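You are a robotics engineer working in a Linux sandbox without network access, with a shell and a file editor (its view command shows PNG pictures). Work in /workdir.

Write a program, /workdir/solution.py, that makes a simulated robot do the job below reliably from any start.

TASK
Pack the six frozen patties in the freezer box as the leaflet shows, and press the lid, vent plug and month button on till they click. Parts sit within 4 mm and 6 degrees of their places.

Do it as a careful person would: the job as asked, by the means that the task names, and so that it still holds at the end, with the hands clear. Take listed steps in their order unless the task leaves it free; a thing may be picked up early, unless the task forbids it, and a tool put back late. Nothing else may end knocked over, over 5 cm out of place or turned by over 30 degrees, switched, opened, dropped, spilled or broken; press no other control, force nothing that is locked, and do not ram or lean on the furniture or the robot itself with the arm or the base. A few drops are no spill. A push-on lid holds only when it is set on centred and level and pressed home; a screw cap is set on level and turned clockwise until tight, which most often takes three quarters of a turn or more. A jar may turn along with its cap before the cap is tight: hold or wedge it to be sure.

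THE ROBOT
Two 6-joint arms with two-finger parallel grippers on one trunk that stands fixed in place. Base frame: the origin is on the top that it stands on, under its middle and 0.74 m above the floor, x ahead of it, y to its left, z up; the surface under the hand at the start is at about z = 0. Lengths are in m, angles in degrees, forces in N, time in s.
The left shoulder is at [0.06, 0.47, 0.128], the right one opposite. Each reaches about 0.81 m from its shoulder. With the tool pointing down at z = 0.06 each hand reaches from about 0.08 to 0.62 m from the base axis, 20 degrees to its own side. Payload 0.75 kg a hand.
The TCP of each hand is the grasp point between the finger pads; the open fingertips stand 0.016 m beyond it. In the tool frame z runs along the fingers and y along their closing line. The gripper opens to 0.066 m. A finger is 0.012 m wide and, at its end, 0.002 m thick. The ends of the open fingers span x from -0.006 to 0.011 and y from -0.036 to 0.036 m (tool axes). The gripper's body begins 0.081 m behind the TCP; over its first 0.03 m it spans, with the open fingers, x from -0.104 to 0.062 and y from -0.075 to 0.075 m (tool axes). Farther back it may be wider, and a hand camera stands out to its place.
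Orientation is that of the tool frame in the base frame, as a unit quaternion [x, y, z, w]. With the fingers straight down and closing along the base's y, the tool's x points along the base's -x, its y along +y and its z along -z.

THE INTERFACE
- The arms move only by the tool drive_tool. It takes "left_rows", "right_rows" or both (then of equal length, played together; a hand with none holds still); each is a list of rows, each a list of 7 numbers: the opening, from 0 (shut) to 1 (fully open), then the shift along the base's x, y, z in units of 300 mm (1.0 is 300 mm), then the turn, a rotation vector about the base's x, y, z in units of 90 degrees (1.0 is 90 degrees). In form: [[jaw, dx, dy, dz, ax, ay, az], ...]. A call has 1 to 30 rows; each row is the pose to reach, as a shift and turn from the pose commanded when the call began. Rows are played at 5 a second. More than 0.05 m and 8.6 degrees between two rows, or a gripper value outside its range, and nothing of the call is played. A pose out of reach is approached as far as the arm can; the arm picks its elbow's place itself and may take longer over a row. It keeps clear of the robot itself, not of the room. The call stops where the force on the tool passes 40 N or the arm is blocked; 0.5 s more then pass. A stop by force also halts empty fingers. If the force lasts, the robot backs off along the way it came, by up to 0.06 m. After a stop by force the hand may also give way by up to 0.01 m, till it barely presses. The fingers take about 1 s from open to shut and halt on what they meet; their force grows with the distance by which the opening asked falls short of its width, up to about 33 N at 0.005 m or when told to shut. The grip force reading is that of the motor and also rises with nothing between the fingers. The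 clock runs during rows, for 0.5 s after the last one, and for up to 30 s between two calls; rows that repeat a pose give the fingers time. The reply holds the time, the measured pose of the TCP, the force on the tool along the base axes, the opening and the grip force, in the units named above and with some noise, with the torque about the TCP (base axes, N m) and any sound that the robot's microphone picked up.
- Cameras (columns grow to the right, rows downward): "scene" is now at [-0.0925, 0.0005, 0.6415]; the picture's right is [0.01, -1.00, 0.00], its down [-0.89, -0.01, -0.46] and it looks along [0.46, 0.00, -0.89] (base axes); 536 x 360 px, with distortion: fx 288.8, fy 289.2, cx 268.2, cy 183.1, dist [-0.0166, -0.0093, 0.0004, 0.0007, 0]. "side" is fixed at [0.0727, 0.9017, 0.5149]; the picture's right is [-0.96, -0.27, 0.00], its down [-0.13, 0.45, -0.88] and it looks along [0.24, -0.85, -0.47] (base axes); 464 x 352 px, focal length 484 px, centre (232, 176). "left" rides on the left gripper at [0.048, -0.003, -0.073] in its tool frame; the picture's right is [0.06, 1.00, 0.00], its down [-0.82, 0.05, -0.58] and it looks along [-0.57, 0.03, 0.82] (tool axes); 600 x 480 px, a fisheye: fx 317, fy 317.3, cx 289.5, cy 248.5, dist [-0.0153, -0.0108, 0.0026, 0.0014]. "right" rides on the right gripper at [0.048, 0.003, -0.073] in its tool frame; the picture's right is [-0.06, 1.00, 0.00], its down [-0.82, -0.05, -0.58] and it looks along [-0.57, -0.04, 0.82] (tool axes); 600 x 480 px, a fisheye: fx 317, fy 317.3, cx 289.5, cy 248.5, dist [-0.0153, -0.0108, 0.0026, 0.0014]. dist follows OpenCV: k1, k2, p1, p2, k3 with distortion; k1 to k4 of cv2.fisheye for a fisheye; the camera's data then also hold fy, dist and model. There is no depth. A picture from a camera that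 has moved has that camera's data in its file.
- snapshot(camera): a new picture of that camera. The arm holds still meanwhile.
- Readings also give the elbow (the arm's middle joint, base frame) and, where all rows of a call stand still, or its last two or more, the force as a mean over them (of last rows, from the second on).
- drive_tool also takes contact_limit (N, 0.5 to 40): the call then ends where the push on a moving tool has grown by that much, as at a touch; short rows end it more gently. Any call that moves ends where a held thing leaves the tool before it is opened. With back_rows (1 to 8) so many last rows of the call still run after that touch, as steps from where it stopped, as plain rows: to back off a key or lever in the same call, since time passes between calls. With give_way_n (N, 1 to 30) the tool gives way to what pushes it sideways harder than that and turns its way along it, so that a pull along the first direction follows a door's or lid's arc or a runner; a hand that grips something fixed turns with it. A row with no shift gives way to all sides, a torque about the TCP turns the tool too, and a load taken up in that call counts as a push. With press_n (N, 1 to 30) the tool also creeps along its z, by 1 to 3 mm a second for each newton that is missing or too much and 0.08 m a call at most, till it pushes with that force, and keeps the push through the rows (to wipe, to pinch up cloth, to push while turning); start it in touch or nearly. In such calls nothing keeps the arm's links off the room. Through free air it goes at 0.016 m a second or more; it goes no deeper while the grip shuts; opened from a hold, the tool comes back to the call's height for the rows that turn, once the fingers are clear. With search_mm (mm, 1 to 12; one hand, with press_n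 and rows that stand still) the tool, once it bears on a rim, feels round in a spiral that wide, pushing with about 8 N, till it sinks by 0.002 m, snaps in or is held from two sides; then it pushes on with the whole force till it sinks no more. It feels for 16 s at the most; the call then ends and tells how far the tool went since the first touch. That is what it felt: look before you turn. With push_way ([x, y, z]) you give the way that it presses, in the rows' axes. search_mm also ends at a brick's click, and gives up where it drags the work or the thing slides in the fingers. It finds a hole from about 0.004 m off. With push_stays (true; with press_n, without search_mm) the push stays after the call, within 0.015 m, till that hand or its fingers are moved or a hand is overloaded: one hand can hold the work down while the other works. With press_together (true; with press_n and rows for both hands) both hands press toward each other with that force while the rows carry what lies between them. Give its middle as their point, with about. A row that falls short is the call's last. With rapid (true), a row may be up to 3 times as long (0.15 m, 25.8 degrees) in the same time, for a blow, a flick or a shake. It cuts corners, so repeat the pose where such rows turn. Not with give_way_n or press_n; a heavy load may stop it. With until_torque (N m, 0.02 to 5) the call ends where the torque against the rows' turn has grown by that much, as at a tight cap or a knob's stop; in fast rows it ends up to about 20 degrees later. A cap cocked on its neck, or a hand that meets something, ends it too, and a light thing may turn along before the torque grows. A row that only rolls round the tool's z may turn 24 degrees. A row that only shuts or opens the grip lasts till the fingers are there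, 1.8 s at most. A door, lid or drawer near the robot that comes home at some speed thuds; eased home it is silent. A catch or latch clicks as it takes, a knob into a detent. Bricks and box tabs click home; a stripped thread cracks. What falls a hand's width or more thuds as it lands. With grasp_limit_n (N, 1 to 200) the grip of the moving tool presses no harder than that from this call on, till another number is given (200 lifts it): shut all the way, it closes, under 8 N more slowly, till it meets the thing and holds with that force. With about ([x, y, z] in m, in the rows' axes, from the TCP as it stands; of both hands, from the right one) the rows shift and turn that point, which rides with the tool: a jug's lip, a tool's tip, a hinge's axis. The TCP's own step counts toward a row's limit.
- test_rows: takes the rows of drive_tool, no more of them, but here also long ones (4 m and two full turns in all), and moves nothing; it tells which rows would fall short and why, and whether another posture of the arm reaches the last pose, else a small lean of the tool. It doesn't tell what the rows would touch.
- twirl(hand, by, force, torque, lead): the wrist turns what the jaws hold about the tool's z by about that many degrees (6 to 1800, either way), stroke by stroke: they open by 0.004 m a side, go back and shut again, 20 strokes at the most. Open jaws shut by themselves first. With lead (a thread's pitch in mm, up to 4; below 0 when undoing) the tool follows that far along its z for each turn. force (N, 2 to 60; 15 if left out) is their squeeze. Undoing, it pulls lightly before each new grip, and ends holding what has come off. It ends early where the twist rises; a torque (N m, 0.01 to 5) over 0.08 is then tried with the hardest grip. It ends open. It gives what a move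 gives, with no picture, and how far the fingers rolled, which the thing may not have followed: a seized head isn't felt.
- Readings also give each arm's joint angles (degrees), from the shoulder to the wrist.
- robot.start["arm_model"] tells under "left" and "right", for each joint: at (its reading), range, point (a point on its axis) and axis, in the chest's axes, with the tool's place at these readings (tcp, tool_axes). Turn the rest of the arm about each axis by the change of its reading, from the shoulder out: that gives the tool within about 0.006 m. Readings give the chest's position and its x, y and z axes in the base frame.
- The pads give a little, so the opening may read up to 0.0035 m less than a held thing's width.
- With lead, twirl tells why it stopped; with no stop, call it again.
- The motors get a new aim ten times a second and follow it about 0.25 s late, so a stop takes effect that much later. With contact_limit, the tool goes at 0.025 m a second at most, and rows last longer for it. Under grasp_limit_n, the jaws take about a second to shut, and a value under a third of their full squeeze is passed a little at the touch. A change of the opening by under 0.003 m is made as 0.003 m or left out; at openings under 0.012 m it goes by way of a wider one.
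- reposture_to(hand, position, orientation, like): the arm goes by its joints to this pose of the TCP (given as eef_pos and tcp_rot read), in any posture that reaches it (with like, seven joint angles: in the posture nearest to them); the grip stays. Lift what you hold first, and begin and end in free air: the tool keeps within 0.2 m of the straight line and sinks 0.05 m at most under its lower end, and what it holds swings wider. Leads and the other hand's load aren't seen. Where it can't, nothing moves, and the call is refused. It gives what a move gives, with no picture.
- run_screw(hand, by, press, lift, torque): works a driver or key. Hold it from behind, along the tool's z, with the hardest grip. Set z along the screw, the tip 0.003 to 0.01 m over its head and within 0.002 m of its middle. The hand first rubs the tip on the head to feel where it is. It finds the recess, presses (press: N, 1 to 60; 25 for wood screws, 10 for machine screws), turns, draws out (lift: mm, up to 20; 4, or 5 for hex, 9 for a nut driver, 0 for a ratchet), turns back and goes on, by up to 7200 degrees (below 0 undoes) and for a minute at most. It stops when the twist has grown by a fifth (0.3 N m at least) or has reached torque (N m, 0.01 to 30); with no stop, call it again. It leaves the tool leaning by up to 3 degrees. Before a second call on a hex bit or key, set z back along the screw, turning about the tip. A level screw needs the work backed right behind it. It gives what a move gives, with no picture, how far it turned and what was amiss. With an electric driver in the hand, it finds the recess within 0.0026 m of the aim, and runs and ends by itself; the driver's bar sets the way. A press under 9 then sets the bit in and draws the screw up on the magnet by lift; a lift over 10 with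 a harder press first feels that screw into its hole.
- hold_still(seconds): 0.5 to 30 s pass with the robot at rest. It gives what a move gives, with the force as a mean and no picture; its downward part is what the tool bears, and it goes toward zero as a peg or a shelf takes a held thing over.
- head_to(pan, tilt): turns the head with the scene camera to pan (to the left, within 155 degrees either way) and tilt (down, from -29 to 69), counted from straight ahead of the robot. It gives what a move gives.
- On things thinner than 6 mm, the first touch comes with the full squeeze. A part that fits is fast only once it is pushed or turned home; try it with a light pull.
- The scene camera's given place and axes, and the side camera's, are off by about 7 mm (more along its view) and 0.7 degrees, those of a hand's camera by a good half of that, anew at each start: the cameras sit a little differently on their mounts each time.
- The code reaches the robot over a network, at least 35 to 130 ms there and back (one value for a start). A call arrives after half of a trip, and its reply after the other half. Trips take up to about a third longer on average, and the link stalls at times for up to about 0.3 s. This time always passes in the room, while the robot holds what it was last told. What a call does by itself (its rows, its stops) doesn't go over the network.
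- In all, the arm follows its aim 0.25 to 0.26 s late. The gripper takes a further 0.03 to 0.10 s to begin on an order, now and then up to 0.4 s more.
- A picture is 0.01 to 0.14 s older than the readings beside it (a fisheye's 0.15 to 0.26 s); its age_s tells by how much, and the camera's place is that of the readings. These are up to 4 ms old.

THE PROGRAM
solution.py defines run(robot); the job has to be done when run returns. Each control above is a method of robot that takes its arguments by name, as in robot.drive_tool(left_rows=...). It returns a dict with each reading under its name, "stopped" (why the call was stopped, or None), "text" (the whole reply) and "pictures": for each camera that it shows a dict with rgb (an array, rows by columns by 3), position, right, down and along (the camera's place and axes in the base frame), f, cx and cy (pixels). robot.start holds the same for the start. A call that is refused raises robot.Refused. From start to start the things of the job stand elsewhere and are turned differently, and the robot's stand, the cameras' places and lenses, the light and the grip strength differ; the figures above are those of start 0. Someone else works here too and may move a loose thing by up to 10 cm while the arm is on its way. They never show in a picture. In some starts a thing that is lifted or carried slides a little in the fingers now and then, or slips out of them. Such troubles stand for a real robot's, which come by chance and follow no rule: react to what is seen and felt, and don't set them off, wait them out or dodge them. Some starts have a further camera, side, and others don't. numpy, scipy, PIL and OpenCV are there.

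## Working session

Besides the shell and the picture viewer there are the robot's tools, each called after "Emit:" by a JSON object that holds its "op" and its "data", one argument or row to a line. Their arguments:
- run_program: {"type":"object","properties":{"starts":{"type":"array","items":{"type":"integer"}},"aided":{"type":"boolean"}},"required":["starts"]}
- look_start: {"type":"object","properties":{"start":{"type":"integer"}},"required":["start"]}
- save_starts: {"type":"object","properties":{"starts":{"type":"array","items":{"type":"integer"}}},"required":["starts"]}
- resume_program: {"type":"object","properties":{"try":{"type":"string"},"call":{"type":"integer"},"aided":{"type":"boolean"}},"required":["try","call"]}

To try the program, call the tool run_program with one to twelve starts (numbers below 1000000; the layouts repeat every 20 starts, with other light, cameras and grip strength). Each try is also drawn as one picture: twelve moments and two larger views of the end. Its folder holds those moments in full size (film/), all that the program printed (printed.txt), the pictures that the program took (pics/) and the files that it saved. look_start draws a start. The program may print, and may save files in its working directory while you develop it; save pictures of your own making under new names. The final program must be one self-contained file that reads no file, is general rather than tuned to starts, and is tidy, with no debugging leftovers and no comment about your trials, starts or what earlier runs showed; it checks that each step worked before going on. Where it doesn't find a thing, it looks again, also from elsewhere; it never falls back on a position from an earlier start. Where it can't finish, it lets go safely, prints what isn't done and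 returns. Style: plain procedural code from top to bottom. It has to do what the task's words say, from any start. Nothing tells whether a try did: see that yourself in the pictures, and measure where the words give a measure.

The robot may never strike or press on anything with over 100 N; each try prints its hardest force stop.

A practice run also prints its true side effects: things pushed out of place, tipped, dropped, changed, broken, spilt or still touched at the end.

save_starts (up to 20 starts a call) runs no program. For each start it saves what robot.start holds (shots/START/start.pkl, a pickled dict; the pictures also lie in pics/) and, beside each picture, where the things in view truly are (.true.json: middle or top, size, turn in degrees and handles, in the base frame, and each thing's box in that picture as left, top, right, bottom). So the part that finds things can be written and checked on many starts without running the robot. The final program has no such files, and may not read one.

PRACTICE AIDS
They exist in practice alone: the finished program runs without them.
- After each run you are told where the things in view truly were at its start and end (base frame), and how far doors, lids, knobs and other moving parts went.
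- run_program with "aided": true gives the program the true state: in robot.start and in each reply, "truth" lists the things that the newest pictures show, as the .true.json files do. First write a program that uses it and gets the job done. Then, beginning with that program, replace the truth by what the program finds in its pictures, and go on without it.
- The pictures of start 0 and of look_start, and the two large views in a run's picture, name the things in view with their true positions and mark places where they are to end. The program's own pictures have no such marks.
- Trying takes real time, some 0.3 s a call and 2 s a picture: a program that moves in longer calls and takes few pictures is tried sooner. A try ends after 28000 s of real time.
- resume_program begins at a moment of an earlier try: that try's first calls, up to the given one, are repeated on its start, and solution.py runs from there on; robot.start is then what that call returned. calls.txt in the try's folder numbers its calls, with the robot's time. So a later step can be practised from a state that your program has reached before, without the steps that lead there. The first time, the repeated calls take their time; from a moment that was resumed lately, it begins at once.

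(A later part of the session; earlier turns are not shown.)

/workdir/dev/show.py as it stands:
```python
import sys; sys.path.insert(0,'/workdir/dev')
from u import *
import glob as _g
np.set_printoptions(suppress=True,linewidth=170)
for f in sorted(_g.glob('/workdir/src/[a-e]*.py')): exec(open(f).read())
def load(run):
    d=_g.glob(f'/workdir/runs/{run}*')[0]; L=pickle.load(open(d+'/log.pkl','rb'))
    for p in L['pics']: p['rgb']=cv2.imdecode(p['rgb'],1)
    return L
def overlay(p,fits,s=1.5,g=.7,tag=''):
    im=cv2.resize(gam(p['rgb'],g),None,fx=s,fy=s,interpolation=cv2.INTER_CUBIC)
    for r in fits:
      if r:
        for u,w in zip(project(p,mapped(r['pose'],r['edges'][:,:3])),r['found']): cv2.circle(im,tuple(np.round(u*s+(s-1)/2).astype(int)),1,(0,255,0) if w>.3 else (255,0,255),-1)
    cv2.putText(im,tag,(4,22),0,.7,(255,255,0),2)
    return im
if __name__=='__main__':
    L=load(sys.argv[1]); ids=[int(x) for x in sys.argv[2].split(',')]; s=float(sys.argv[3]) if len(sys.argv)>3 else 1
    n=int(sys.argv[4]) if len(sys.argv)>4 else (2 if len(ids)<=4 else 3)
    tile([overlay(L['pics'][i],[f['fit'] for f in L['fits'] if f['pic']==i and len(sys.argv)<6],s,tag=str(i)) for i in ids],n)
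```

```bash
cd /workdir && cat src/b_edges.py; cat dev/t6.py dev/judge.py dev/dr.py; ls runs | tail -30
```

```text
# ---------------------------------------------------------------- edge models
# An edge point is a row: place (3), the normals of the two faces that meet there (3 + 3), and its look.

WHITE, GROOVE, BLUE, SPOT, CLEAR, TOP, BLACK, GLINT, MEAT, RED, YELLOW, CHAMFER = range(12)
STEP, LINE, ANY = range(3)
# look: weights of red, green and blue; shape of the profile; judged by hue alone; an outline only;
# the contrast that counts half; scatter in pixels; roughness of the edge in metres
LOOKS = np.array([
    [0.0, 0.0, 1.0, STEP, 0, 1, 0.20, 0.5, 0],
    [-0.33, -0.33, -0.33, LINE, 0, 0, 0.03, 1.2, 0],
    [-1.0, 0.0, 1.0, STEP, 0, 1, 0.30, 0.5, 0],
    [1.0, 0.0, -1.0, STEP, 0, 0, 0.50, 0.4, 0],
    [-1.0, 0.0, 1.0, STEP, 1, 1, 0.07, 0.7, 0],
    [0.33, 0.33, 0.33, STEP, 0, 0, 0.08, 1.0, 0],
    [-0.33, -0.33, -0.33, STEP, 0, 0, 0.30, 0.5, 0],
    [-1.0, 0.0, 1.0, LINE, 1, 0, 0.025, 0.7, 0],
    [0.0, 0.0, 0.0, ANY, 0, 1, 0.15, 0.8, 0.0007],
    [1.0, -1.0, 0.0, STEP, 0, 1, 0.20, 0.6, 0],
    [0.0, 1.0, -1.0, STEP, 0, 1, 0.20, 0.6, 0],
    [0.0, 0.0, 0.0, ANY, 0, 0, 0.09, 0.6, 0],
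])


def line_edge(a, b, first, second, look, step=0.004, trim=0.003):
    a, b = np.array(a, float), np.array(b, float)
    length = norm(b - a)
    count = max(2, int((length - 2 * trim) / step + 1.41))
    share = np.linspace(trim / length, 1 - trim / length, count)[:, None]
    return np.c_[a + (b - a) * share, np.tile(np.r_[first, second, look], (count, 1))]


def square_edge(cx, cy, hx, hy, z, face, look, trim=0.003):
    sides = []
    for s in (1, -1):
        sides.append(line_edge([cx + s * hx, cy - hy, z], [cx + s * hx, cy + hy, z], face, [s, 0, 0], look, trim=trim))
        sides.append(line_edge([cx - hx, cy + s * hy, z], [cx + hx, cy + s * hy, z], face, [0, s, 0], look, trim=trim))
    return np.vstack(sides)


def upright_edges(cx, cy, hx, hy, z0, z1, look):
    return np.vstack([line_edge([cx + a * hx, cy + b * hy, z0], [cx + a * hx, cy + b * hy, z1], [a, 0, 0], [0, b, 0], look)
                      for a in (1, -1) for b in (1, -1)])


def circle_edge(cx, cy, radius, z, face, look, count=36):
    turn = np.arange(count) * 2 * np.pi / count
    out = np.c_[np.cos(turn), np.sin(turn), np.zeros(count)]
    return np.c_[out * radius + [cx, cy, z], np.tile(face, (count, 1)), out, np.full(count, look)]


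# Sizes of the parts. A rack's and a round part's origin is the middle of its underside,
# the box's the middle of its rim and the lid's the middle of its top face.
BOX_X, BOX_Y, BOX_HEIGHT, BOX_WALL, BOX_FLOOR = 0.086, 0.055, 0.073, 0.003, 0.004
RACK_X, RACK_Y, RACK_HEIGHT, RACK_PLATE = 0.0815, 0.0505, 0.022, 0.004
RING_X, RING_RADIUS = 0.0435, 0.0305
LID_X, LID_Y, LID_DEPTH, LID_HANDLE, LID_PLATE = 0.09, 0.059, 0.012, 0.017, 0.004
PEG_X = {"plug": -0.0544, "button": 0.0544}
SPOT_RADIUS = {"plug": 0.015, "button": 0.021}
RADIUS = {"patty": 0.0266, "plug": 0.012, "button": 0.018}
HEIGHT = {"patty": 0.016, "plug": 0.0145, "button": 0.0145}


def rack_model():
    edges = [square_edge(0, 0, RACK_X, RACK_Y, RACK_PLATE, UP, WHITE, 0.01),
             square_edge(0, 0, RACK_X, RACK_Y, 0, -UP, WHITE, 0.01),
             square_edge(0, 0, 0.0037, 0.0275, RACK_HEIGHT, UP, TOP, 0.002)]
    solids = [block(0, 0, 0.004, 0.028, 0, RACK_HEIGHT)]
    for a in (1, -1):
        edges.append(circle_edge(a * RING_X, 0, RING_RADIUS, RACK_PLATE + 0.0005, UP, GROOVE))
        for b in (1, -1):
            post = (a * (RACK_X - 0.004), b * (RACK_Y - 0.004), 0.004, 0.004)
            edges += [square_edge(*post, RACK_HEIGHT, UP, WHITE, 0.002), upright_edges(*post, RACK_PLATE, RACK_HEIGHT, WHITE)]
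            solids.append(block(*post, 0, RACK_HEIGHT))
    return {"edges": np.vstack(edges), "solids": solids + [block(0, 0, RACK_X, RACK_Y, 0, RACK_PLATE)]}


def lid_model():
    edges = [square_edge(0, 0, LID_X, LID_Y, 0, UP, BLUE), square_edge(0, 0, LID_X, LID_Y, -LID_DEPTH, -UP, BLUE)]
    edges += [circle_edge(PEG_X[kind], 0, SPOT_RADIUS[kind], 0, UP, SPOT, 32) for kind in PEG_X]
    return {"edges": np.vstack(edges),
            "solids": [block(0, 0, 0.007, 0.025, 0, LID_HANDLE), block(0, 0, LID_X, LID_Y, -LID_DEPTH, 0)]}


def box_model():
    edges = [square_edge(0, 0, BOX_X, BOX_Y, 0, UP, CLEAR, 0.006),
             square_edge(0, 0, BOX_X, BOX_Y, -BOX_HEIGHT, -UP, CLEAR, 0.006),
             upright_edges(0, 0, BOX_X - 0.0006, BOX_Y - 0.0006, -BOX_HEIGHT, 0, CLEAR),
             square_edge(0, 0, BOX_X - 0.0012, BOX_Y - 0.0012, 0, UP, GLINT, 0.006)]
    return {"edges": np.vstack(edges), "solids": []}


def patty_model():
    radius, top = RADIUS["patty"], HEIGHT["patty"] - 0.002
    return {"edges": np.vstack([circle_edge(0, 0, radius, top, UP, MEAT, 60), circle_edge(0, 0, radius, 0.002, -UP, MEAT, 60)]),
            "solids": [drum(0, 0, radius, 0.002, top)]}


def cap_model(kind, look):
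    """A solid, chamfered top over a skirt that lets some light through."""
    radius, top = RADIUS[kind], HEIGHT[kind]
    shoulder = circle_edge(0, 0, radius, top - 0.0018, UP, CHAMFER, 40)
    edges = [circle_edge(0, 0, radius - 0.0015, top, UP, CHAMFER, 60), shoulder[:, [0, 1, 2, 6, 7, 8, 3, 4, 5, 9]],
             circle_edge(0, 0, radius, top - 0.0018, UP, look, 60), circle_edge(0, 0, radius, 0, -UP, look, 60)]
    return {"edges": np.vstack(edges), "solids": []}


def finger_model(opening):
    near, far = [0.008, 0, 0.016], [-0.0023, 0, 0.016]
    lines = [(near, far, [0, -1, 1]), (far, [-0.0207, 0.0051, -0.035], [-1, -1, 0]),
             ([0.008, 0.0008, 0.016], [0.0136, 0.0163, -0.015], [0, 1, 1])]
    edges = []
    for side in (1, -1):
        for a, b, out in lines:
            a, b = (np.array([a, b]) + [0, opening / 2, 0]) * [1, side, 1]
            along = (b - a) / norm(b - a)
            face = np.cross(along, np.array(out) * [1, side, 1])
            out = np.cross(face, along)
            face *= np.sign(face @ ([0.048, 0, -0.073] - a))
            edges.append(line_edge(a, b, face / norm(face), out / norm(out), BLACK, 0.0016, 0.002))
    return {"edges": np.vstack(edges), "solids": []}


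MODELS = {"box": box_model(), "rack": rack_model(), "lid": lid_model(), "patty": patty_model(),
          "plug": cap_model("plug", RED), "button": cap_model("button", YELLOW)}
COVERS = {kind: [drum(0, 0, RADIUS[kind], 0, HEIGHT[kind], 0.0015)] if kind in RADIUS
          else [planes - [0, 0, 0, 0.0015] for planes in MODELS[kind]["solids"]] for kind in MODELS}
LEAST_SHARE = {"box": 0.5, "rack": 0.45, "lid": 0.6, "patty": 0.75, "plug": 0.5, "button": 0.5}


# ---------------------------------------------------------------- fitting a model to a picture


def edges_in_view(pic, pose, model, covers):
    """The model's edge points that the camera sees when the thing has this pose in the camera's frame."""
    edges = model["edges"]
    eye = inv(pose)[:3, 3]
    sight = eye - edges[:, :3]
    first, second = (sight * edges[:, 3:6]).sum(1) > 0, (sight * edges[:, 6:9]).sum(1) > 0
    outline = LOOKS[edges[:, 9].astype(int), 5] > 0
    edges, outline = edges[np.where(outline, first != second, first)], outline[np.where(outline, first != second, first)]
    ok = np.ones(len(edges), bool)
    beside = edges[:, :3] + 0.0006 * (edges[:, 3:6] + edges[:, 6:9])
    for planes in model["solids"]:
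        ok &= ~blocked(planes, eye, beside, np.where(outline, 2.0, 1.0))
    points = mapped(pose, edges[:, :3])
    return edges[ok & ~hidden(covers, points) & in_picture(pic, project(pic, points))]


def edge_geometry(pic, pose, edges):
    """Pixels, outward normals, and how the pixels move with a small twist of the thing."""
    points, tiny = edges[:, :3], 1e-5
    uv = project(pic, mapped(pose, points))
    rate = np.stack([project(pic, mapped(pose, points + tiny * axis)) - uv for axis in np.eye(3)], -1) / tiny
    along = np.einsum("nij,nj->ni", rate, np.cross(edges[:, 3:6], edges[:, 6:9]))
    normal = np.c_[-along[:, 1], along[:, 0]] / (norm(along, axis=1)[:, None] + 1e-9)
    outward = edges[:, 3:6] * LOOKS[edges[:, 9].astype(int), 5:6] + edges[:, 6:9]
    normal *= np.sign(np.einsum("ni,nij,nj->n", normal, rate, outward))[:, None]
    return uv, normal, np.concatenate([rate, np.cross(points[:, None, :], rate)], -1)


def contrast(inner, middle, outer, looks):
    """How strongly colours taken across an edge show the edge's look, in units of that look's contrast."""
    shape, hue = looks[..., 3], looks[..., 4] > 0
    level = np.maximum(inner.mean(-1), outer.mean(-1)) + 15
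    a, m, b = ((c * looks[..., :3]).sum(-1) / np.where(hue, c.mean(-1) + 15, 1.0) for c in (inner, middle, outer))
    raw = np.where(shape == STEP, a - b, np.where(shape == LINE, m - np.maximum(a, b), norm(inner - outer, axis=-1)))
    return raw, np.maximum(raw / np.where(hue, 1.0, level) / looks[..., 6], 0)


def edge_peaks(pic, uv, normal, looks, reach):
    """For each edge point the likeliest places along its normal (pixels), and their weights."""
    steps = np.arange(-reach - 3, reach + 3.01, 0.5)
    along = np.c_[-normal[:, 1], normal[:, 0]][:, None]
    spots = uv[:, None] + steps[None, :, None] * normal[:, None]
    colours = sum(sample(smooth(pic), spots + k * along) for k in (-2.4, -0.8, 0.8, 2.4)) / 4
    centre = np.arange(6, len(steps) - 6)
    half = np.where(looks[:, 3] == LINE, 6, 3)[:, None]
    rows = np.arange(len(uv))[:, None]
    raw, strength = contrast(colours[rows, centre - half], colours[:, centre], colours[rows, centre + half], looks[:, None])
    before, here, after = raw[:, :-2], raw[:, 1:-1], raw[:, 2:]
    weight = ((here >= before) & (here > after)) * (strength ** 2 / (1 + strength ** 2))[:, 1:-1]
    place = steps[centre[1:-1]] + 0.25 * np.clip((before - after) / np.minimum(before - 2 * here + after, -1e-9), -1, 1)
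    best = np.argsort(-weight, axis=1)[:, :4]
    return place[rows, best], weight[rows, best]


def search_edges(pic, pose, model, covers, span, turn):
    """The best match on a grid of level shifts (up to span) and turns (up to turn degrees)."""
    edges = edges_in_view(pic, pose, model, covers)
    edges = edges[::len(edges) // 120 + 1]
    if len(edges) < 8:
        return pose
    looks = LOOKS[edges[:, 9].astype(int)]
    grid = np.arange(-span, span + 1e-9, max(0.0015, span / 14))
    shifts = np.stack(np.meshgrid(grid, grid, [0.0]), -1).reshape(-1, 1, 3)
    best_score, best_pose = -1.0, pose
    for yaw in np.linspace(-turn, turn, 2 * int(np.ceil(turn / 2)) + 1):
        turned = pose @ frame(yaw=yaw)
        normal = edge_geometry(pic, turned, edges)[1]
        uv = project(pic, mapped(turned, edges[:, :3] + shifts))
        strength = contrast(*(sample(smooth(pic, 1.6), uv + k * normal) for k in (-4, 0, 4)), looks)[1]
        score = (strength ** 2 / (1 + strength ** 2)).mean(1)
        if score.max() > best_score:
            best_score, best_pose = score.max(), turned @ frame(*shifts[score.argmax(), 0])
    return best_pose


def fit_edges(pic, pose, model, covers, expected, cov):
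    """Draws the model from pose onto the picture's edges, under a prior round the expected pose.

    Gives the pose in the camera's frame, the share of edge points that found their edge, their
    number, and the information that the edges alone hold about the pose; None if too little shows.
    """
    prior = inv(cov)
    for reach, widths, starts in ((12, (4, 3, 3, 2, 2, 1.5, 1.2, 1.2), 48), (7, (1.5, 1.2, 1.0), 1), (7, (1.0, 1.0), 1)):
        edges = edges_in_view(pic, pose, model, covers)
        if len(edges) < 12:
            return None
        looks = LOOKS[edges[:, 9].astype(int)]
        uv, normal, rate = edge_geometry(pic, pose, edges)
        rate = np.einsum("ni,nij->nj", normal, rate)
        rough = looks[:, 8] * norm(rate[:, :3], axis=1)
        place, weight = edge_peaks(pic, uv, normal, looks, reach)
        offset = untwist(inv(expected) @ pose)
        spread = np.linalg.cholesky(inv(prior + rate.T @ rate / len(rate) / 9.0))
        tries = np.random.default_rng(0).normal(size=(starts, 6)) @ spread.T
        tries[0] = 0
        for width in widths:
            near = weight * np.exp(-0.5 * ((place - (tries @ rate.T)[:, :, None]) / np.hypot(width, rough)[:, None]) ** 2)
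            found = near.sum(2)
            aim = (near * place).sum(2) / (found + 1e-9)
            trust = found / (found + 0.3) / (looks[:, 7] ** 2 + rough ** 2 + (0.4 * width) ** 2) / 5
            info = (rate.T * trust[:, None]) @ rate
            tries = np.linalg.solve(info + prior, ((trust * aim) @ rate - prior @ offset)[..., None])[..., 0]
        away = tries + offset
        best = np.argmax(np.minimum(found, 1).sum(1) - 0.5 * ((away @ prior) * away).sum(1))
        pose = pose @ twist(tries[best])
    return {"pose": pose, "share": np.mean(found[best] > 0.3), "count": len(edges), "info": info[best],
            "edges": edges, "found": found[best]}


from show import *
import glob
for d in sorted(glob.glob('/workdir/runs/%s_*'%sys.argv[1])):
    L=pickle.load(open(d+'/log.pkl','rb')); D=L['drive']
    for i,x in enumerate(D):
        if 'drag' in x['by'] and 'drag' not in D[i-1]['by']:
            j=i
            while 'drag' in D[j]['by']: j+=1
            F=[f for f in L['fits'] if f['what']=='patty' and f['fit']]
            a=[f for f in F if L['pics'][f['pic']]['call']<x['call']][-1]; b=[f for f in F if L['pics'][f['pic']]['call']>x['call']][0]
            R=[f for f in L['fits'] if f['what']=='rack' and f['fit']]
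            ra=[f for f in R if f['pic']==a['pic']][0]; rb=[f for f in R if f['pic']==b['pic']][0]
            p=lambda k:np.round((D[k]['T'][:2,3]-D[i-1]['T'][:2,3])*1e3,1)
            print(d[-3:],x['h'][0],'z',np.round([(D[k]['T'][2,3]-0.04)%0.022*1e3 for k in (i-2,i-1,i+2)],1),'n',j-i,'hand',p(i+2),p(j-2),p(j-1),p(j),'patty',np.round((b['pose']-a['pose'])[:2,3]*1e3,1),'rack',np.round((rb['pose']-ra['pose'])[:2,3]*1e3,1))
# judge.py RUNPREFIX: worst offsets from the last truth seen of each part (aided dev runs), troubles and sounds
from show import *
import glob,re
for d in sorted(glob.glob('/workdir/runs/'+sys.argv[1]+'*')):
    det=open(d+'/detail.txt').read()
    pr=re.findall(r'> press (.*)',det)
    print(d[-12:],'snaps',det.count('SOUND'),'drags',det.count('> drag'),'askew',det.count('ASKEW'),'notfound',det.count('NOT FOUND'),'presses',[(len(p.split()),max(map(float,p.split()))) for p in pr if p.split()])
from show import *
# dr.py RUN call0 call1
L=load(sys.argv[1]); a,b=int(sys.argv[2]),int(sys.argv[3])
for d in L['drive']:
    if a<=d['call']<=b:
        print(d['call'],d['h'][0],d['by'][-3:-1],'n',d['n'],'xyz',np.round(d['T'][:3,3]*1e3,1),'j',np.round(np.degrees(d['j1']),1),'goal-j',np.round(np.degrees(d['jg']-d['j1']),2) if d['jg'] is not None else None,'cmd-j',np.round(np.degrees(d['cmd']-d['j1']),2),'F',np.round(d['F'][:3]))
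013_start118
013_start119
017_start103
017_start105
017_start114
017_start119
018_start109
018_start111
018_start112
018_start113
018_start115
018_start116
019_start112
019_start113
019_start115
019_start116
020_start115
021_start120
021_start121
021_start122
022_start123
022_start124
022_start125
022_start126
022_start127
022_start128
022_start129
022_start130
022_start131
022_start132
```

```bash
cd /workdir/dev && python3 t6.py 022; grep -h "> drag" ../runs/022_*/detail.txt; echo; cat ../runs/022_start125/detail.txt | cut -c1-190 | sed -n 1,140p
```

```text
124 l z [5.4 2.1 2.1] n 17 hand [ 0.  -0.3] [ 2.4 -0.1] [2.3 0.2] [2.1 0.8] patty [2.  1.4] rack [ 1.  -0.2]
124 l z [4.2 1.5 1.2] n 11 hand [ 0.1 -0.6] [ 1.5 -3.6] [ 1.5 -3.8] [ 1.9 -4.7] patty [ 1.1 -2.4] rack [ 0.1 -0.8]
125 l z [4.7 2.6 2. ] n 16 hand [ 0.1 -0. ] [-9.5 -1.3] [-9.8 -1.4] [-11.3  -2.9] patty [-10.3  -1.9] rack [-2.9 -0.5]
125 l z [7.  3.9 2. ] n 17 hand [-0.2  0.8] [ 3.4 -0. ] [3.5 0.2] [ 5.7 -0.4] patty [5.  0.7] rack [3.  0.2]
127 l z [6.8 3.2 1.6] n 9 hand [-0.4  0.2] [ 0.8 -2.3] [ 1.1 -2.4] [ 2.5 -3.6] patty [ 1.6 -2.7] rack [ 0.6 -0.8]
128 l z [9.9 4.1 2.3] n 12 hand [-0.3  0.2] [ 3.9 -1.9] [ 4.1 -1.8] [6.2 1.3] patty [ 4.8 -0.4] rack [ 0.7 -0.8]
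129 l z [8.8 3.5 1.4] n 11 hand [-0.1  0.6] [-0.8 -3.9] [-1.  -3.8] [-1.2 -7.7] patty [-0.8 -4. ] rack [-0.3 -1.3]
130 r z [10.5  7.9  1.1] n 10 hand [-1.4 -1.8] [2.5 0.6] [2.6 0.7] [4.2 0.6] patty [7.9 1.9] rack [0.8 0.3]
130 r z [5.  1.4 0.9] n 12 hand [-0.  -0.1] [-5.3 -2.8] [-5.5 -2.7] [-8.2 -1.6] patty [-8.2 -2.2] rack [-1.6 -0.8]
131 l z [4.7 2.  2. ] n 11 hand [ 0.1 -0. ] [ 1.6 -2.6] [ 1.8 -2.7] [ 2.9 -5.2] patty [ 2.  -3.9] rack [ 0.2 -0.5]
132 l z [7.  2.3 2.3] n 14 hand [ 0.  -0.1] [-6.2 -2.2] [-6.4 -2.2] [-9.5 -2.6] patty [-7.2 -1.9] rack [-0.3 -0.6]
132 l z [6.9 2.4 2.1] n 13 hand [0. 0.] [ 6.  -0.8] [ 6.2 -0.9] [ 9.2 -1.5] patty [ 7.  -1.4] rack [ 0.1 -0.2]
132 l z [8.6 2.5 2.2] n 12 hand [0.1 0. ] [-2.3  2. ] [-2.4  2.1] [-4.7  0.6] patty [-2.5  1.8] rack [0.1 0. ]
   > drag [2.3 0.3] F 9 11 11 10 9 9 9 10 10 13 14 13 12 12 9 12 9 
   > drag [ 1.5 -2.6] F 7 8 10 8 8 9 9 9 10 10 9 
   > drag [-4.2 -0.5] F 8 9 13 11 10 8 10 14 14 13 14 13 13 12 9 7 
   > drag [3.2 0.8] F 3 8 11 11 11 10 10 10 11 12 12 13 12 13 13 11 7 
   > drag [ 1.2 -2.1] F 4 7 7 7 8 8 8 8 5 
   > drag [ 3.5 -0.7] F 3 8 10 6 10 7 6 7 8 8 6 7 
   > drag [-2.  -2.7] F 3 7 9 9 7 8 9 10 10 9 4 
   > drag [2.5 0.9] F 4 -1 4 6 5 1 0 2 4 2 
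   > drag [-4.6 -0.7] F 3 7 7 11 12 11 11 9 8 9 5 7 
   > drag [ 1.2 -1.9] F 9 6 7 7 8 7 9 9 9 11 3 
   > drag [-3.  -1.3] F 4 10 9 9 8 8 7 7 8 8 8 7 6 6 
   > drag [ 4. -0.] F 5 9 11 9 9 10 10 10 11 10 13 11 8 
   > drag [-2.9  1.1] F 6 6 9 11 11 10 11 11 8 8 9 9 

  fingers 0.96
  fingers 1.00
===== survey [18.6, 6] 
  [2] scene
  [3] box 0.95 n195 at [236.9 164.5  73. ] 9.4 moved [-10.9   5.8  -0.    3.2] true [0.234, 0.168] z0.0 y-174.0 t0
   > survey leaflet [0.547 0.143] lid[ 470 -210] rack[338 492] rack[473 492] rack[ 335 -215] patty[378 360] patty[480 360] patty[278 360] patty[378 -75] patty[278 -75] patty[480 -75] plug[15
  [4] box 0.89 n162 at [239.1 169.5  73. ] 7.6 moved [ 2.2  5.   0.  -1.8] true [0.234, 0.168] z0.0 y-174.0 t0
  [5] box 0.90 n148 at [239.8 170.6  73. ] 7.6 moved [ 0.7  1.1  0.  -0.1] true [0.234, 0.168] z0.0 y-174.0 t0
   > lower z 0.0710 miss [-0.2 -0.  -0.5  0.1  0.1 -0.1] F [ 0.1 -1.4  4.9] 0.0005
   > grasp box left yaw 8 wrist 62 lean -0 room 0.153 opening 0.0026 
   > lower z 0.0699 miss [-0.3  0.5 -1.2  0.1  0.1  0.2] F [ 0.3 -1.8  8.5] 0.0012
   > release opening 0.0146 
  [6] box 0.94 n216 at [189.7  38.5  73.1] -0.5 moved [-0.3 -1.   0.1 -0.3] true [0.184, 0.036] z0.0 y178.0 t0
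  [7] box 0.89 n220 at [189.7  38.5  73.1] -0.5 moved [-0.  0.  0. -0.] true [0.184, 0.036] z0.0 y178.0 t0
===== deliver [97.5, 41] ('rack', [0.338, 0.492])
  [8] rack 0.78 n232 at [352.7 506.8   4.7] -88.6 moved [15.2 14.3  2.7  1.4] true [0.345, 0.508] z0.004 y-90.0 t0
  [9] rack 0.81 n178 at [353.2 507.1   4.8] -88.8 moved [ 0.5  0.3  0.1 -0.2] true [0.345, 0.508] z0.004 y-90.0 t0
   > lower z 0.0308 miss [ 0.7  0.9  0.2 -0.2 -0.3  0.6] F [0.6 0.3 2. ] -0.0002
   > grasp rack left yaw 1 wrist -7 lean 0 room 0.130 opening 0.0072 
  [10] held rack 0.63 n135 at [-8.5  0.1 25.2] change [-0.5  0.1 -0.4  0.5  0.3 -0.4]
  [11] held rack 0.67 n135 at [-8.5 -0.1 24.9] change [-0.  -0.1 -0.3 -0.1 -0.6  0.2]
  [11] box 1.00 n99 at [190.3  38.6  73. ] -0.5 moved [ 0.6  0.  -0.1 -0. ] true [0.184, 0.036] z0.0 y178.0 t0
  [12] held rack 0.69 n135 at [-8.5 -0.2 25. ] change [-0.  -0.1  0.  -0.1  0.   0. ]
  [12] box 1.00 n97 at [190.5  38.6  73. ] -0.6 moved [ 0.1  0.   0.  -0. ] true [0.184, 0.036] z0.0 y178.0 t0
  [13] held rack 0.67 n135 at [-8.5 -0.1 25. ] change [0.  0.1 0.  0.1 0.  0. ]
   > lower z 0.0920 miss [ 0.5  0.9 -0.1  0.1  0.3  0.2] F [ 0.9 -1.1  2.9] 0.0001
   > lower z 0.0281 miss [-0.2  1.7 -1.8  0.4  0.1  0.2] F [-0.8  1.6 14. ] 0.0018
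   > release opening 0.0192 
  [14] box 0.86 n214 at [190.1  38.5  72.9] -0.8 moved [-0.4 -0.1 -0.1 -0.3] true [0.183, 0.035] z0.0 y178.0 t0
  [14] rack 0.78 n240 at [189.6  37.4   4.5] 179.2 moved [-0.5 -1.1  0.6  0. ] true [0.183, 0.034] z0.004 y178.0 t0
   > check_seat off rack [-0.5 -1.1  0.6] 
===== deliver [193.8, 96] ('patty', [0.278, 0.36])
  [15] patty 1.00 n60 at [289.1 369.8   2.3] 0.0 moved [11.6  9.8  0.3  0. ] true [0.282, 0.369] z0.004 y-90.0 t0
  [16] patty 1.00 n60 at [289.6 370.    3.5] 0.0 moved [0.6 0.2 1.1 0. ] true [0.282, 0.369] z0.004 y-90.0 t0
   > lower z 0.0297 miss [-0.  -0.1 -1.2 -0.   0.1  0.2] F [ 1.7 -0.7  5. ] 0.0012
   > grasp patty left yaw -60 wrist -36 lean 0 room 0.105 opening 0.0521 
  [17] held patty 1.00 n50 at [ 2.5  0.  24.7] change [-0.3  0.  -1.2 -0.  -0.1  0. ]
  [18] held patty 1.00 n50 at [ 2.3  0.1 24.4] change [-0.2  0.1 -0.3 -0.  -0.1  0. ]
  [18] rack 0.74 n113 at [188.7  38.6   3.8] 179.0 moved [-1.4  0.1 -0.1 -0.2] true [0.183, 0.034] z0.004 y178.0 t0
  [19] held patty 1.00 n50 at [ 2.3  0.1 24.4] change [-0.  0.  0.  0. -0.  0.]
  [19] rack 0.85 n133 at [188.8  38.8   3.7] 178.9 moved [ 0.1  0.2 -0.1 -0.1] true [0.183, 0.034] z0.004 y178.0 t0
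  [20] held patty 1.00 n50 at [ 2.3  0.1 24.4] change [0. 0. 0. 0. 0. 0.]
   > lower z 0.0914 miss [-0.5 -0.1 -0.9  0.1  0.  -0. ] F [-0.5 -2.3  3.6] 0.0009
   > lower z 0.0390 miss [ 0.1 -1.1  3.2 -0.4 -0.1  0.1] F [-1.4  6.7  0. ] -0.0032
   > release opening 0.0546 
  [21] rack 0.82 n247 at [178.6  38.4   3.8] 179.4 moved [-10.2  -0.4   0.    0.5] true [0.173, 0.034] z0.004 y179.0 t0
  [21] patty 1.00 n60 at [139.4  39.4   6.4] -0.6 moved [ 4.2  0.5 -1.4 -0. ] true [0.134, 0.035] z0.008 y-30.0 t0
   > check_seat off patty [ 4.2  0.5 -1.4] 
   > lower z 0.0428 miss [-0.   0.9  0.2  0.1  0.  -0.1] F [ 0.3 -2.3  4.5] -0.0002
   > drag [-4.2 -0.5] F 8 9 13 11 10 8 10 14 14 13 14 13 13 12 9 7 
  [22] rack 0.87 n242 at [175.8  37.9   4.1] 179.5 moved [-2.9 -0.5  0.3  0.2] true [0.171, 0.033] z0.004 y179.0 t0
  [22] patty 1.00 n60 at [129.1  37.5   7.1] -0.5 moved [-3.2 -0.8 -0.9 -0. ] true [0.124, 0.033] z0.008 y-30.0 t0
   > check_seat off patty [-3.2 -0.8 -0.9] 
   > lower z 0.0431 miss [ 0.5  0.7 -0.9  0.1 -0.1 -0.2] F [ 0.5 -1.1  3.3] 0.0009
   > drag [3.2 0.8] F 3 8 11 11 11 10 10 10 11 12 12 13 12 13 13 11 7 
  [23] rack 0.88 n239 at [178.8  38.1   4. ] 179.6 moved [ 3.   0.2 -0.   0.1] true [0.174, 0.033] z0.004 y179.0 t0
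  [23] patty 1.00 n60 at [134.1  38.2   6.8] -0.4 moved [-1.2 -0.2 -1.2 -0. ] true [0.128, 0.034] z0.008 y-30.0 t0
   > check_seat off patty [-1.2 -0.2 -1.2] 
===== deliver [371.6, 202] ('patty', [0.378, 0.36])
  [24] patty 1.00 n60 at [389.7 368.7   2.7] 0.0 moved [12.2  8.7  0.7  0. ] true [0.382, 0.369] z0.004 y40.0 t0
  [25] patty 0.95 n60 at [389.8 368.5   3.9] 0.0 moved [ 0.1 -0.2  1.2  0. ] true [0.382, 0.369] z0.004 y40.0 t0
   > lower z 0.0301 miss [-0.3  2.4 -0.4  0.1  0.3  0.7] F [ 1.6 -1.1  4.6] 0.0004
   > grasp patty left yaw -71 wrist -53 lean 0 room 0.085 opening 0.0525 
  [26] held patty 0.98 n50 at [ 5.  -0.  24.1] change [ 2.2 -0.  -1.4  0.   0.1 -0. ]
  [27] held patty 1.00 n50 at [ 4.9  0.  23.8] change [-0.1  0.1 -0.3 -0.  -0.1  0. ]
  [27] rack 0.73 n119 at [179.1  36.    4.1] 179.4 moved [ 0.4 -2.1  0.  -0.2] true [0.174, 0.033] z0.004 y179.0 t0
  [28] held patty 1.00 n50 at [ 4.9  0.1 23.8] change [ 0.   0.1 -0.  -0.  -0.   0. ]
  [28] rack 0.74 n112 at [179.2  36.    4. ] 179.4 moved [ 0.1 -0.  -0.   0. ] true [0.174, 0.033] z0.004 y179.0 t0
  [29] held patty 1.00 n50 at [ 4.9  0.1 23.7] change [ 0.  0. -0. -0. -0.  0.]
   > lower z 0.0907 miss [-0.1  0.1 -0.8  0.1  0.   0. ] F [ 0.7 -2.9  3.4] 0.0008
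   > lower z 0.0390 miss [ 0.3 -1.5 -0.9  0.1  0.   0.1] F [ 0.6 -2.   3.5] 0.0009
   > release opening 0.0559 
  [30] rack 0.80 n163 at [179.2  35.9   4. ] 179.6 moved [-0.  -0.1  0.   0.1] true [0.174, 0.033] z0.004 y179.0 t0
  [30] patty 1.00 n60 at [221.7  36.4   7.5] -0.4 moved [-0.9  0.8 -0.5 -0. ] true [0.216, 0.033] z0.008 y109.0 t0
   > check_seat off patty [-0.9  0.8 -0.5] 
  [31] box 0.95 n214 at [179.3  37.7  73. ] -0.6 moved [ 0.2  1.8 -0.1 -0.2] true [0.173, 0.034] z0.0 y179.0 t0
===== deliver [450.8, 246] ('rack', [0.473, 0.492])
  [32] rack 0.81 n231 at [490.3 506.1   5.8] -89.3 moved [17.8 13.6  3.8  0.7] true [0.482, 0.508] z0.004 y-90.0 t0
  [33] rack 0.82 n174 at [490.3 506.6   6. ] -89.2 moved [0.1 0.5 0.2 0.1] true [0.482, 0.508] z0.004 y-90.0 t0
   > lower z 0.0320 miss [ 0.4  0.9 -0.5  0.   0.1 -0.2] F [1.9 0.3 3.1] 0.0005
   > grasp rack left yaw 1 wrist -4 lean 0 room 0.078 opening 0.0072 
  [34] held rack 0.68 n135 at [-9.8  0.1 24.6] change [-1.8  0.1 -0.3  0.2 -0.4 -0.1]
  [35] held rack 0.68 n135 at [-9.8 -0.  24.5] change [-0.  -0.1 -0.1  0.2 -0.1 -0. ]
  [35] box 0.99 n103 at [179.8  38.   72.9] -0.4 moved [ 0.4  0.3 -0.1  0.2] true [0.173, 0.034] z0.0 y179.0 t0
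  [36] held rack 0.70 n136 at [-9.9 -0.1 24.6] change [-0.  -0.   0.1 -0.1 -0.  -0. ]
  [36] box 1.00 n97 at [179.9  38.1  72.9] -0.4 moved [0.1 0.1 0.  0. ] true [0.173, 0.034] z0.0 y179.0 t0
  [37] held rack 0.69 n136 at [-9.9 -0.1 24.6] change [-0. -0. -0.  0. -0.  0.]
   > lower z 0.0917 miss [ 0.4 -0.5  0.6  0.1 -0.1 -0. ] F [ 0.9 -3.7  2.5] -0.0006
   > lower z 0.0495 miss [-0.   0.8 -2.   0.2 -0.   0.1] F [-0.4  3.4  8.4] 0.002
   > release opening 0.0191 
  [38] box 0.89 n214 at [179.9  37.8  72.9] -0.4 moved [ 0.  -0.3  0.  -0. ] true [0.173, 0.034] z0.0 y179.0 t0
  [38] rack 0.76 n232 at [179.1  37.4  26.3] 179.4 moved [-0.8 -0.4  0.4 -0.2] true [0.172, 0.034] z0.026 y179.0 t0
   > check_seat off rack [-0.8 -0.4  0.4] 
===== deliver [535.5, 294] ('patty', [0.48, 0.36])
  [39] patty 0.92 n60 at [491.1 368.5   2.5] -0.0 moved [11.1  8.5  0.5 -0. ] true [0.482, 0.369] z0.004 y-20.0 t0
  [40] patty 0.98 n60 at [490.2 367.8   4.5] 0.0 moved [-0.9 -0.7  2.1  0. ] true [0.482, 0.369] z0.004 y-20.0 t0
   > lower z 0.0307 miss [ 0.6  0.8 -0.5  0.  -0.2 -0.3] F [ 2.1 -0.7  4.3] 0.0005
   > grasp patty left yaw -90 wrist -76 lean 0 room 0.015 opening 0.0526 
  [41] held patty 1.00 n49 at [ 4.4 -0.2 25.1] change [ 1.6 -0.2 -1.2  0.  -0.2 -0. ]
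  [42] held patty 1.00 n50 at [ 4.4 -0.1 24.7] change [-0.   0.1 -0.4 -0.  -0.2  0. ]
  [42] rack 0.78 n139 at [178.8  38.4  25.5] 179.6 moved [-1.1  0.6 -0.4 -0.1] true [0.172, 0.034] z0.026 y179.0 t0
  [43] held patty 1.00 n50 at [ 4.4 -0.1 24.7] change [-0.   0.   0.  -0.  -0.1  0. ]
  [43] rack 0.81 n165 at [178.6  38.5  25.5] 179.6 moved [-0.2  0.1  0.   0. ] true [0.172, 0.034] z0.026 y179.0 t0
  [44] held patty 1.00 n50 at [ 4.4 -0.1 24.8] change [-0.   0.   0.  -0.  -0.1  0. ]
   > lower z 0.0918 miss [ 0.1 -0.2 -0.7  0.1  0.   0.2] F [ 1.1 -4.5  3.4] 0.0007
   > lower z 0.0533 miss [-0.3  0.5 -1.8  0.3  0.1  0.1] F [0.8 3.5 8.7] 0.0018
   > release opening 0.0564 
  [45] rack 0.78 n237 at [177.6  38.8  25.7] 179.5 moved [-1.   0.2  0.2 -0. ] true [0.172, 0.034] z0.026 y179.0 t0
  [45] patty 0.98 n60 at [134.4  39.1  28.7] -0.5 moved [ 0.2  0.  -1.  -0. ] true [0.128, 0.035] z0.03 y70.0 t0
   > check_seat off patty [ 0.2  0.  -1. ] 
  [46] box 0.97 n211 at [150.1  35.3  73. ] -0.1 moved [-27.5  -3.5   0.3   0.4] true [0.173, 0.034] z0.0 y179.0 t0
===== deliver [634.5, 343] ('patty', [0.278, -0.075])
  [47] patty 1.00 n60 at [262.3 -62.5   2.6] -0.0 moved [-15.2  12.5   0.6  -0. ] true [0.282, -0.069] z0.004 y110.0 t0
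  [48] patty 1.00 n60 at [261.7 -63.2   3.6] 0.0 moved [-0.6 -0.6  1.   0. ] true [0.282, -0.069] z0.004 y110.0 t0
   > lower z 0.0298 miss [ 0.7 -0.2  0.2 -0.1 -0.2  0. ] F [ 0.  -0.2  3.1] -0.0002
   > grasp patty right yaw 100 wrist 36 lean -0 room 0.136 opening 0.0528 
  [49] held patty 0.98 n50 at [ 4.6  0.1 23.6] change [ 1.8  0.1 -1.9 -0.  -0.1  0. ]
  [50] held patty 1.00 n50 at [ 4.6  0.2 23.5] change [ 0.   0.1 -0.  -0.  -0.1  0. ]
  [50] rack 0.75 n102 at [149.9  33.6  26.6] 179.6 moved [-0.3 -1.7  0.6 -0.3] true [0.172, 0.034] z0.026 y179.0 t0
  [51] held patty 1.00 n50 at [ 4.7  0.2 23.5] change [ 0.1  0.1 -0.1 -0.  -0.1  0. ]
  [51] rack 0.75 n100 at [150.   33.6  26.7] 179.6 moved [0.2 0.  0.  0.1] true [0.172, 0.034] z0.026 y179.0 t0
  [52] held patty 1.00 n50 at [ 4.7  0.3 23.4] change [-0.   0.  -0.  -0.  -0.1  0. ]
   > lower z 0.0904 miss [-0.8 -0.6  1.1 -0.1  0.3  0.2] F [3.4 9.6 2.2] -0.0011
   > lower z 0.0531 miss [-0.2 -0.8 -1.9 -0.2  0.1 -0. ] F [1.4 3.3 9. ] 0.0019
   > release opening 0.0568 
  [53] rack 0.79 n165 at [150.5  34.6  26.2] 180.0 moved [ 0.5  1.  -0.5  0.4] true [0.172, 0.034] z0.026 y179.0 t0
  [53] patty 1.00 n60 at [194.2  35.8  30.2] 180.0 moved [ 0.2  1.2 -0.   0. ] true [0.215, 0.035] z0.03 y10.0 t0
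   > check_seat off patty [ 0.2  1.2 -0. ] 
  [54] box 0.88 n193 at [180.   38.   72.8] -0.1 moved [29.5  3.4 -0.4 -0.1] true [0.173, 0.034] z0.0 y179.0 t0
  [55] box 0.85 n123 at [180.1  37.7  72.9] -0.3 moved [ 0.1 -0.3  0.  -0.1] true [0.173, 0.034] z0.0 y179.0 t0
   > lower z 0.0709 miss [-0.2 -1.7  3.  -0.5 -0.4  0.4] F [-1.4  2.4  2.8] -0.003
   > grasp box left yaw -1 wrist 71 lean 0 room 0.087 opening 0.0027 
   > lower z 0.0670 miss [-0.2  0.4 -1.1  0.2  0.1 -0.3] F [-1.1  0.4  4. ] 0.0011
   > release opening 0.0147 
  [56] box 0.90 n216 at [190.6  39.1  73. ] 0.2 moved [ 0.2 -0.5  0.  -0.2] true [0.183, 0.036] z0.0 y180.0 t0
  [57] box 0.95 n209 at [161.9  37.8  73.1] -0.1 moved [-28.7  -1.4   0.1  -0.2] true [0.183, 0.036] z0.0 y180.0 t0
===== deliver [790.8, 422] ('rack', [0.335, -0.215])
  [58] rack 0.79 n250 at [ 325.3 -201.7    2.8] -89.6 moved [-9.7 13.3  0.8  0.4] true [0.341, -0.208] z0.004 y-90.0 t0
  [59] rack 0.79 n162 at [ 326.4 -201.4    3.1] -89.4 moved [1.  0.3 0.3 0.2] true [0.341, -0.208] z0.004 y-90.0 t0
   > lower z 0.0291 miss [ 0.9  0.5  0.1  0.1  0.  -0.1] F [-0.2  1.1  3.8] -0.0001
```

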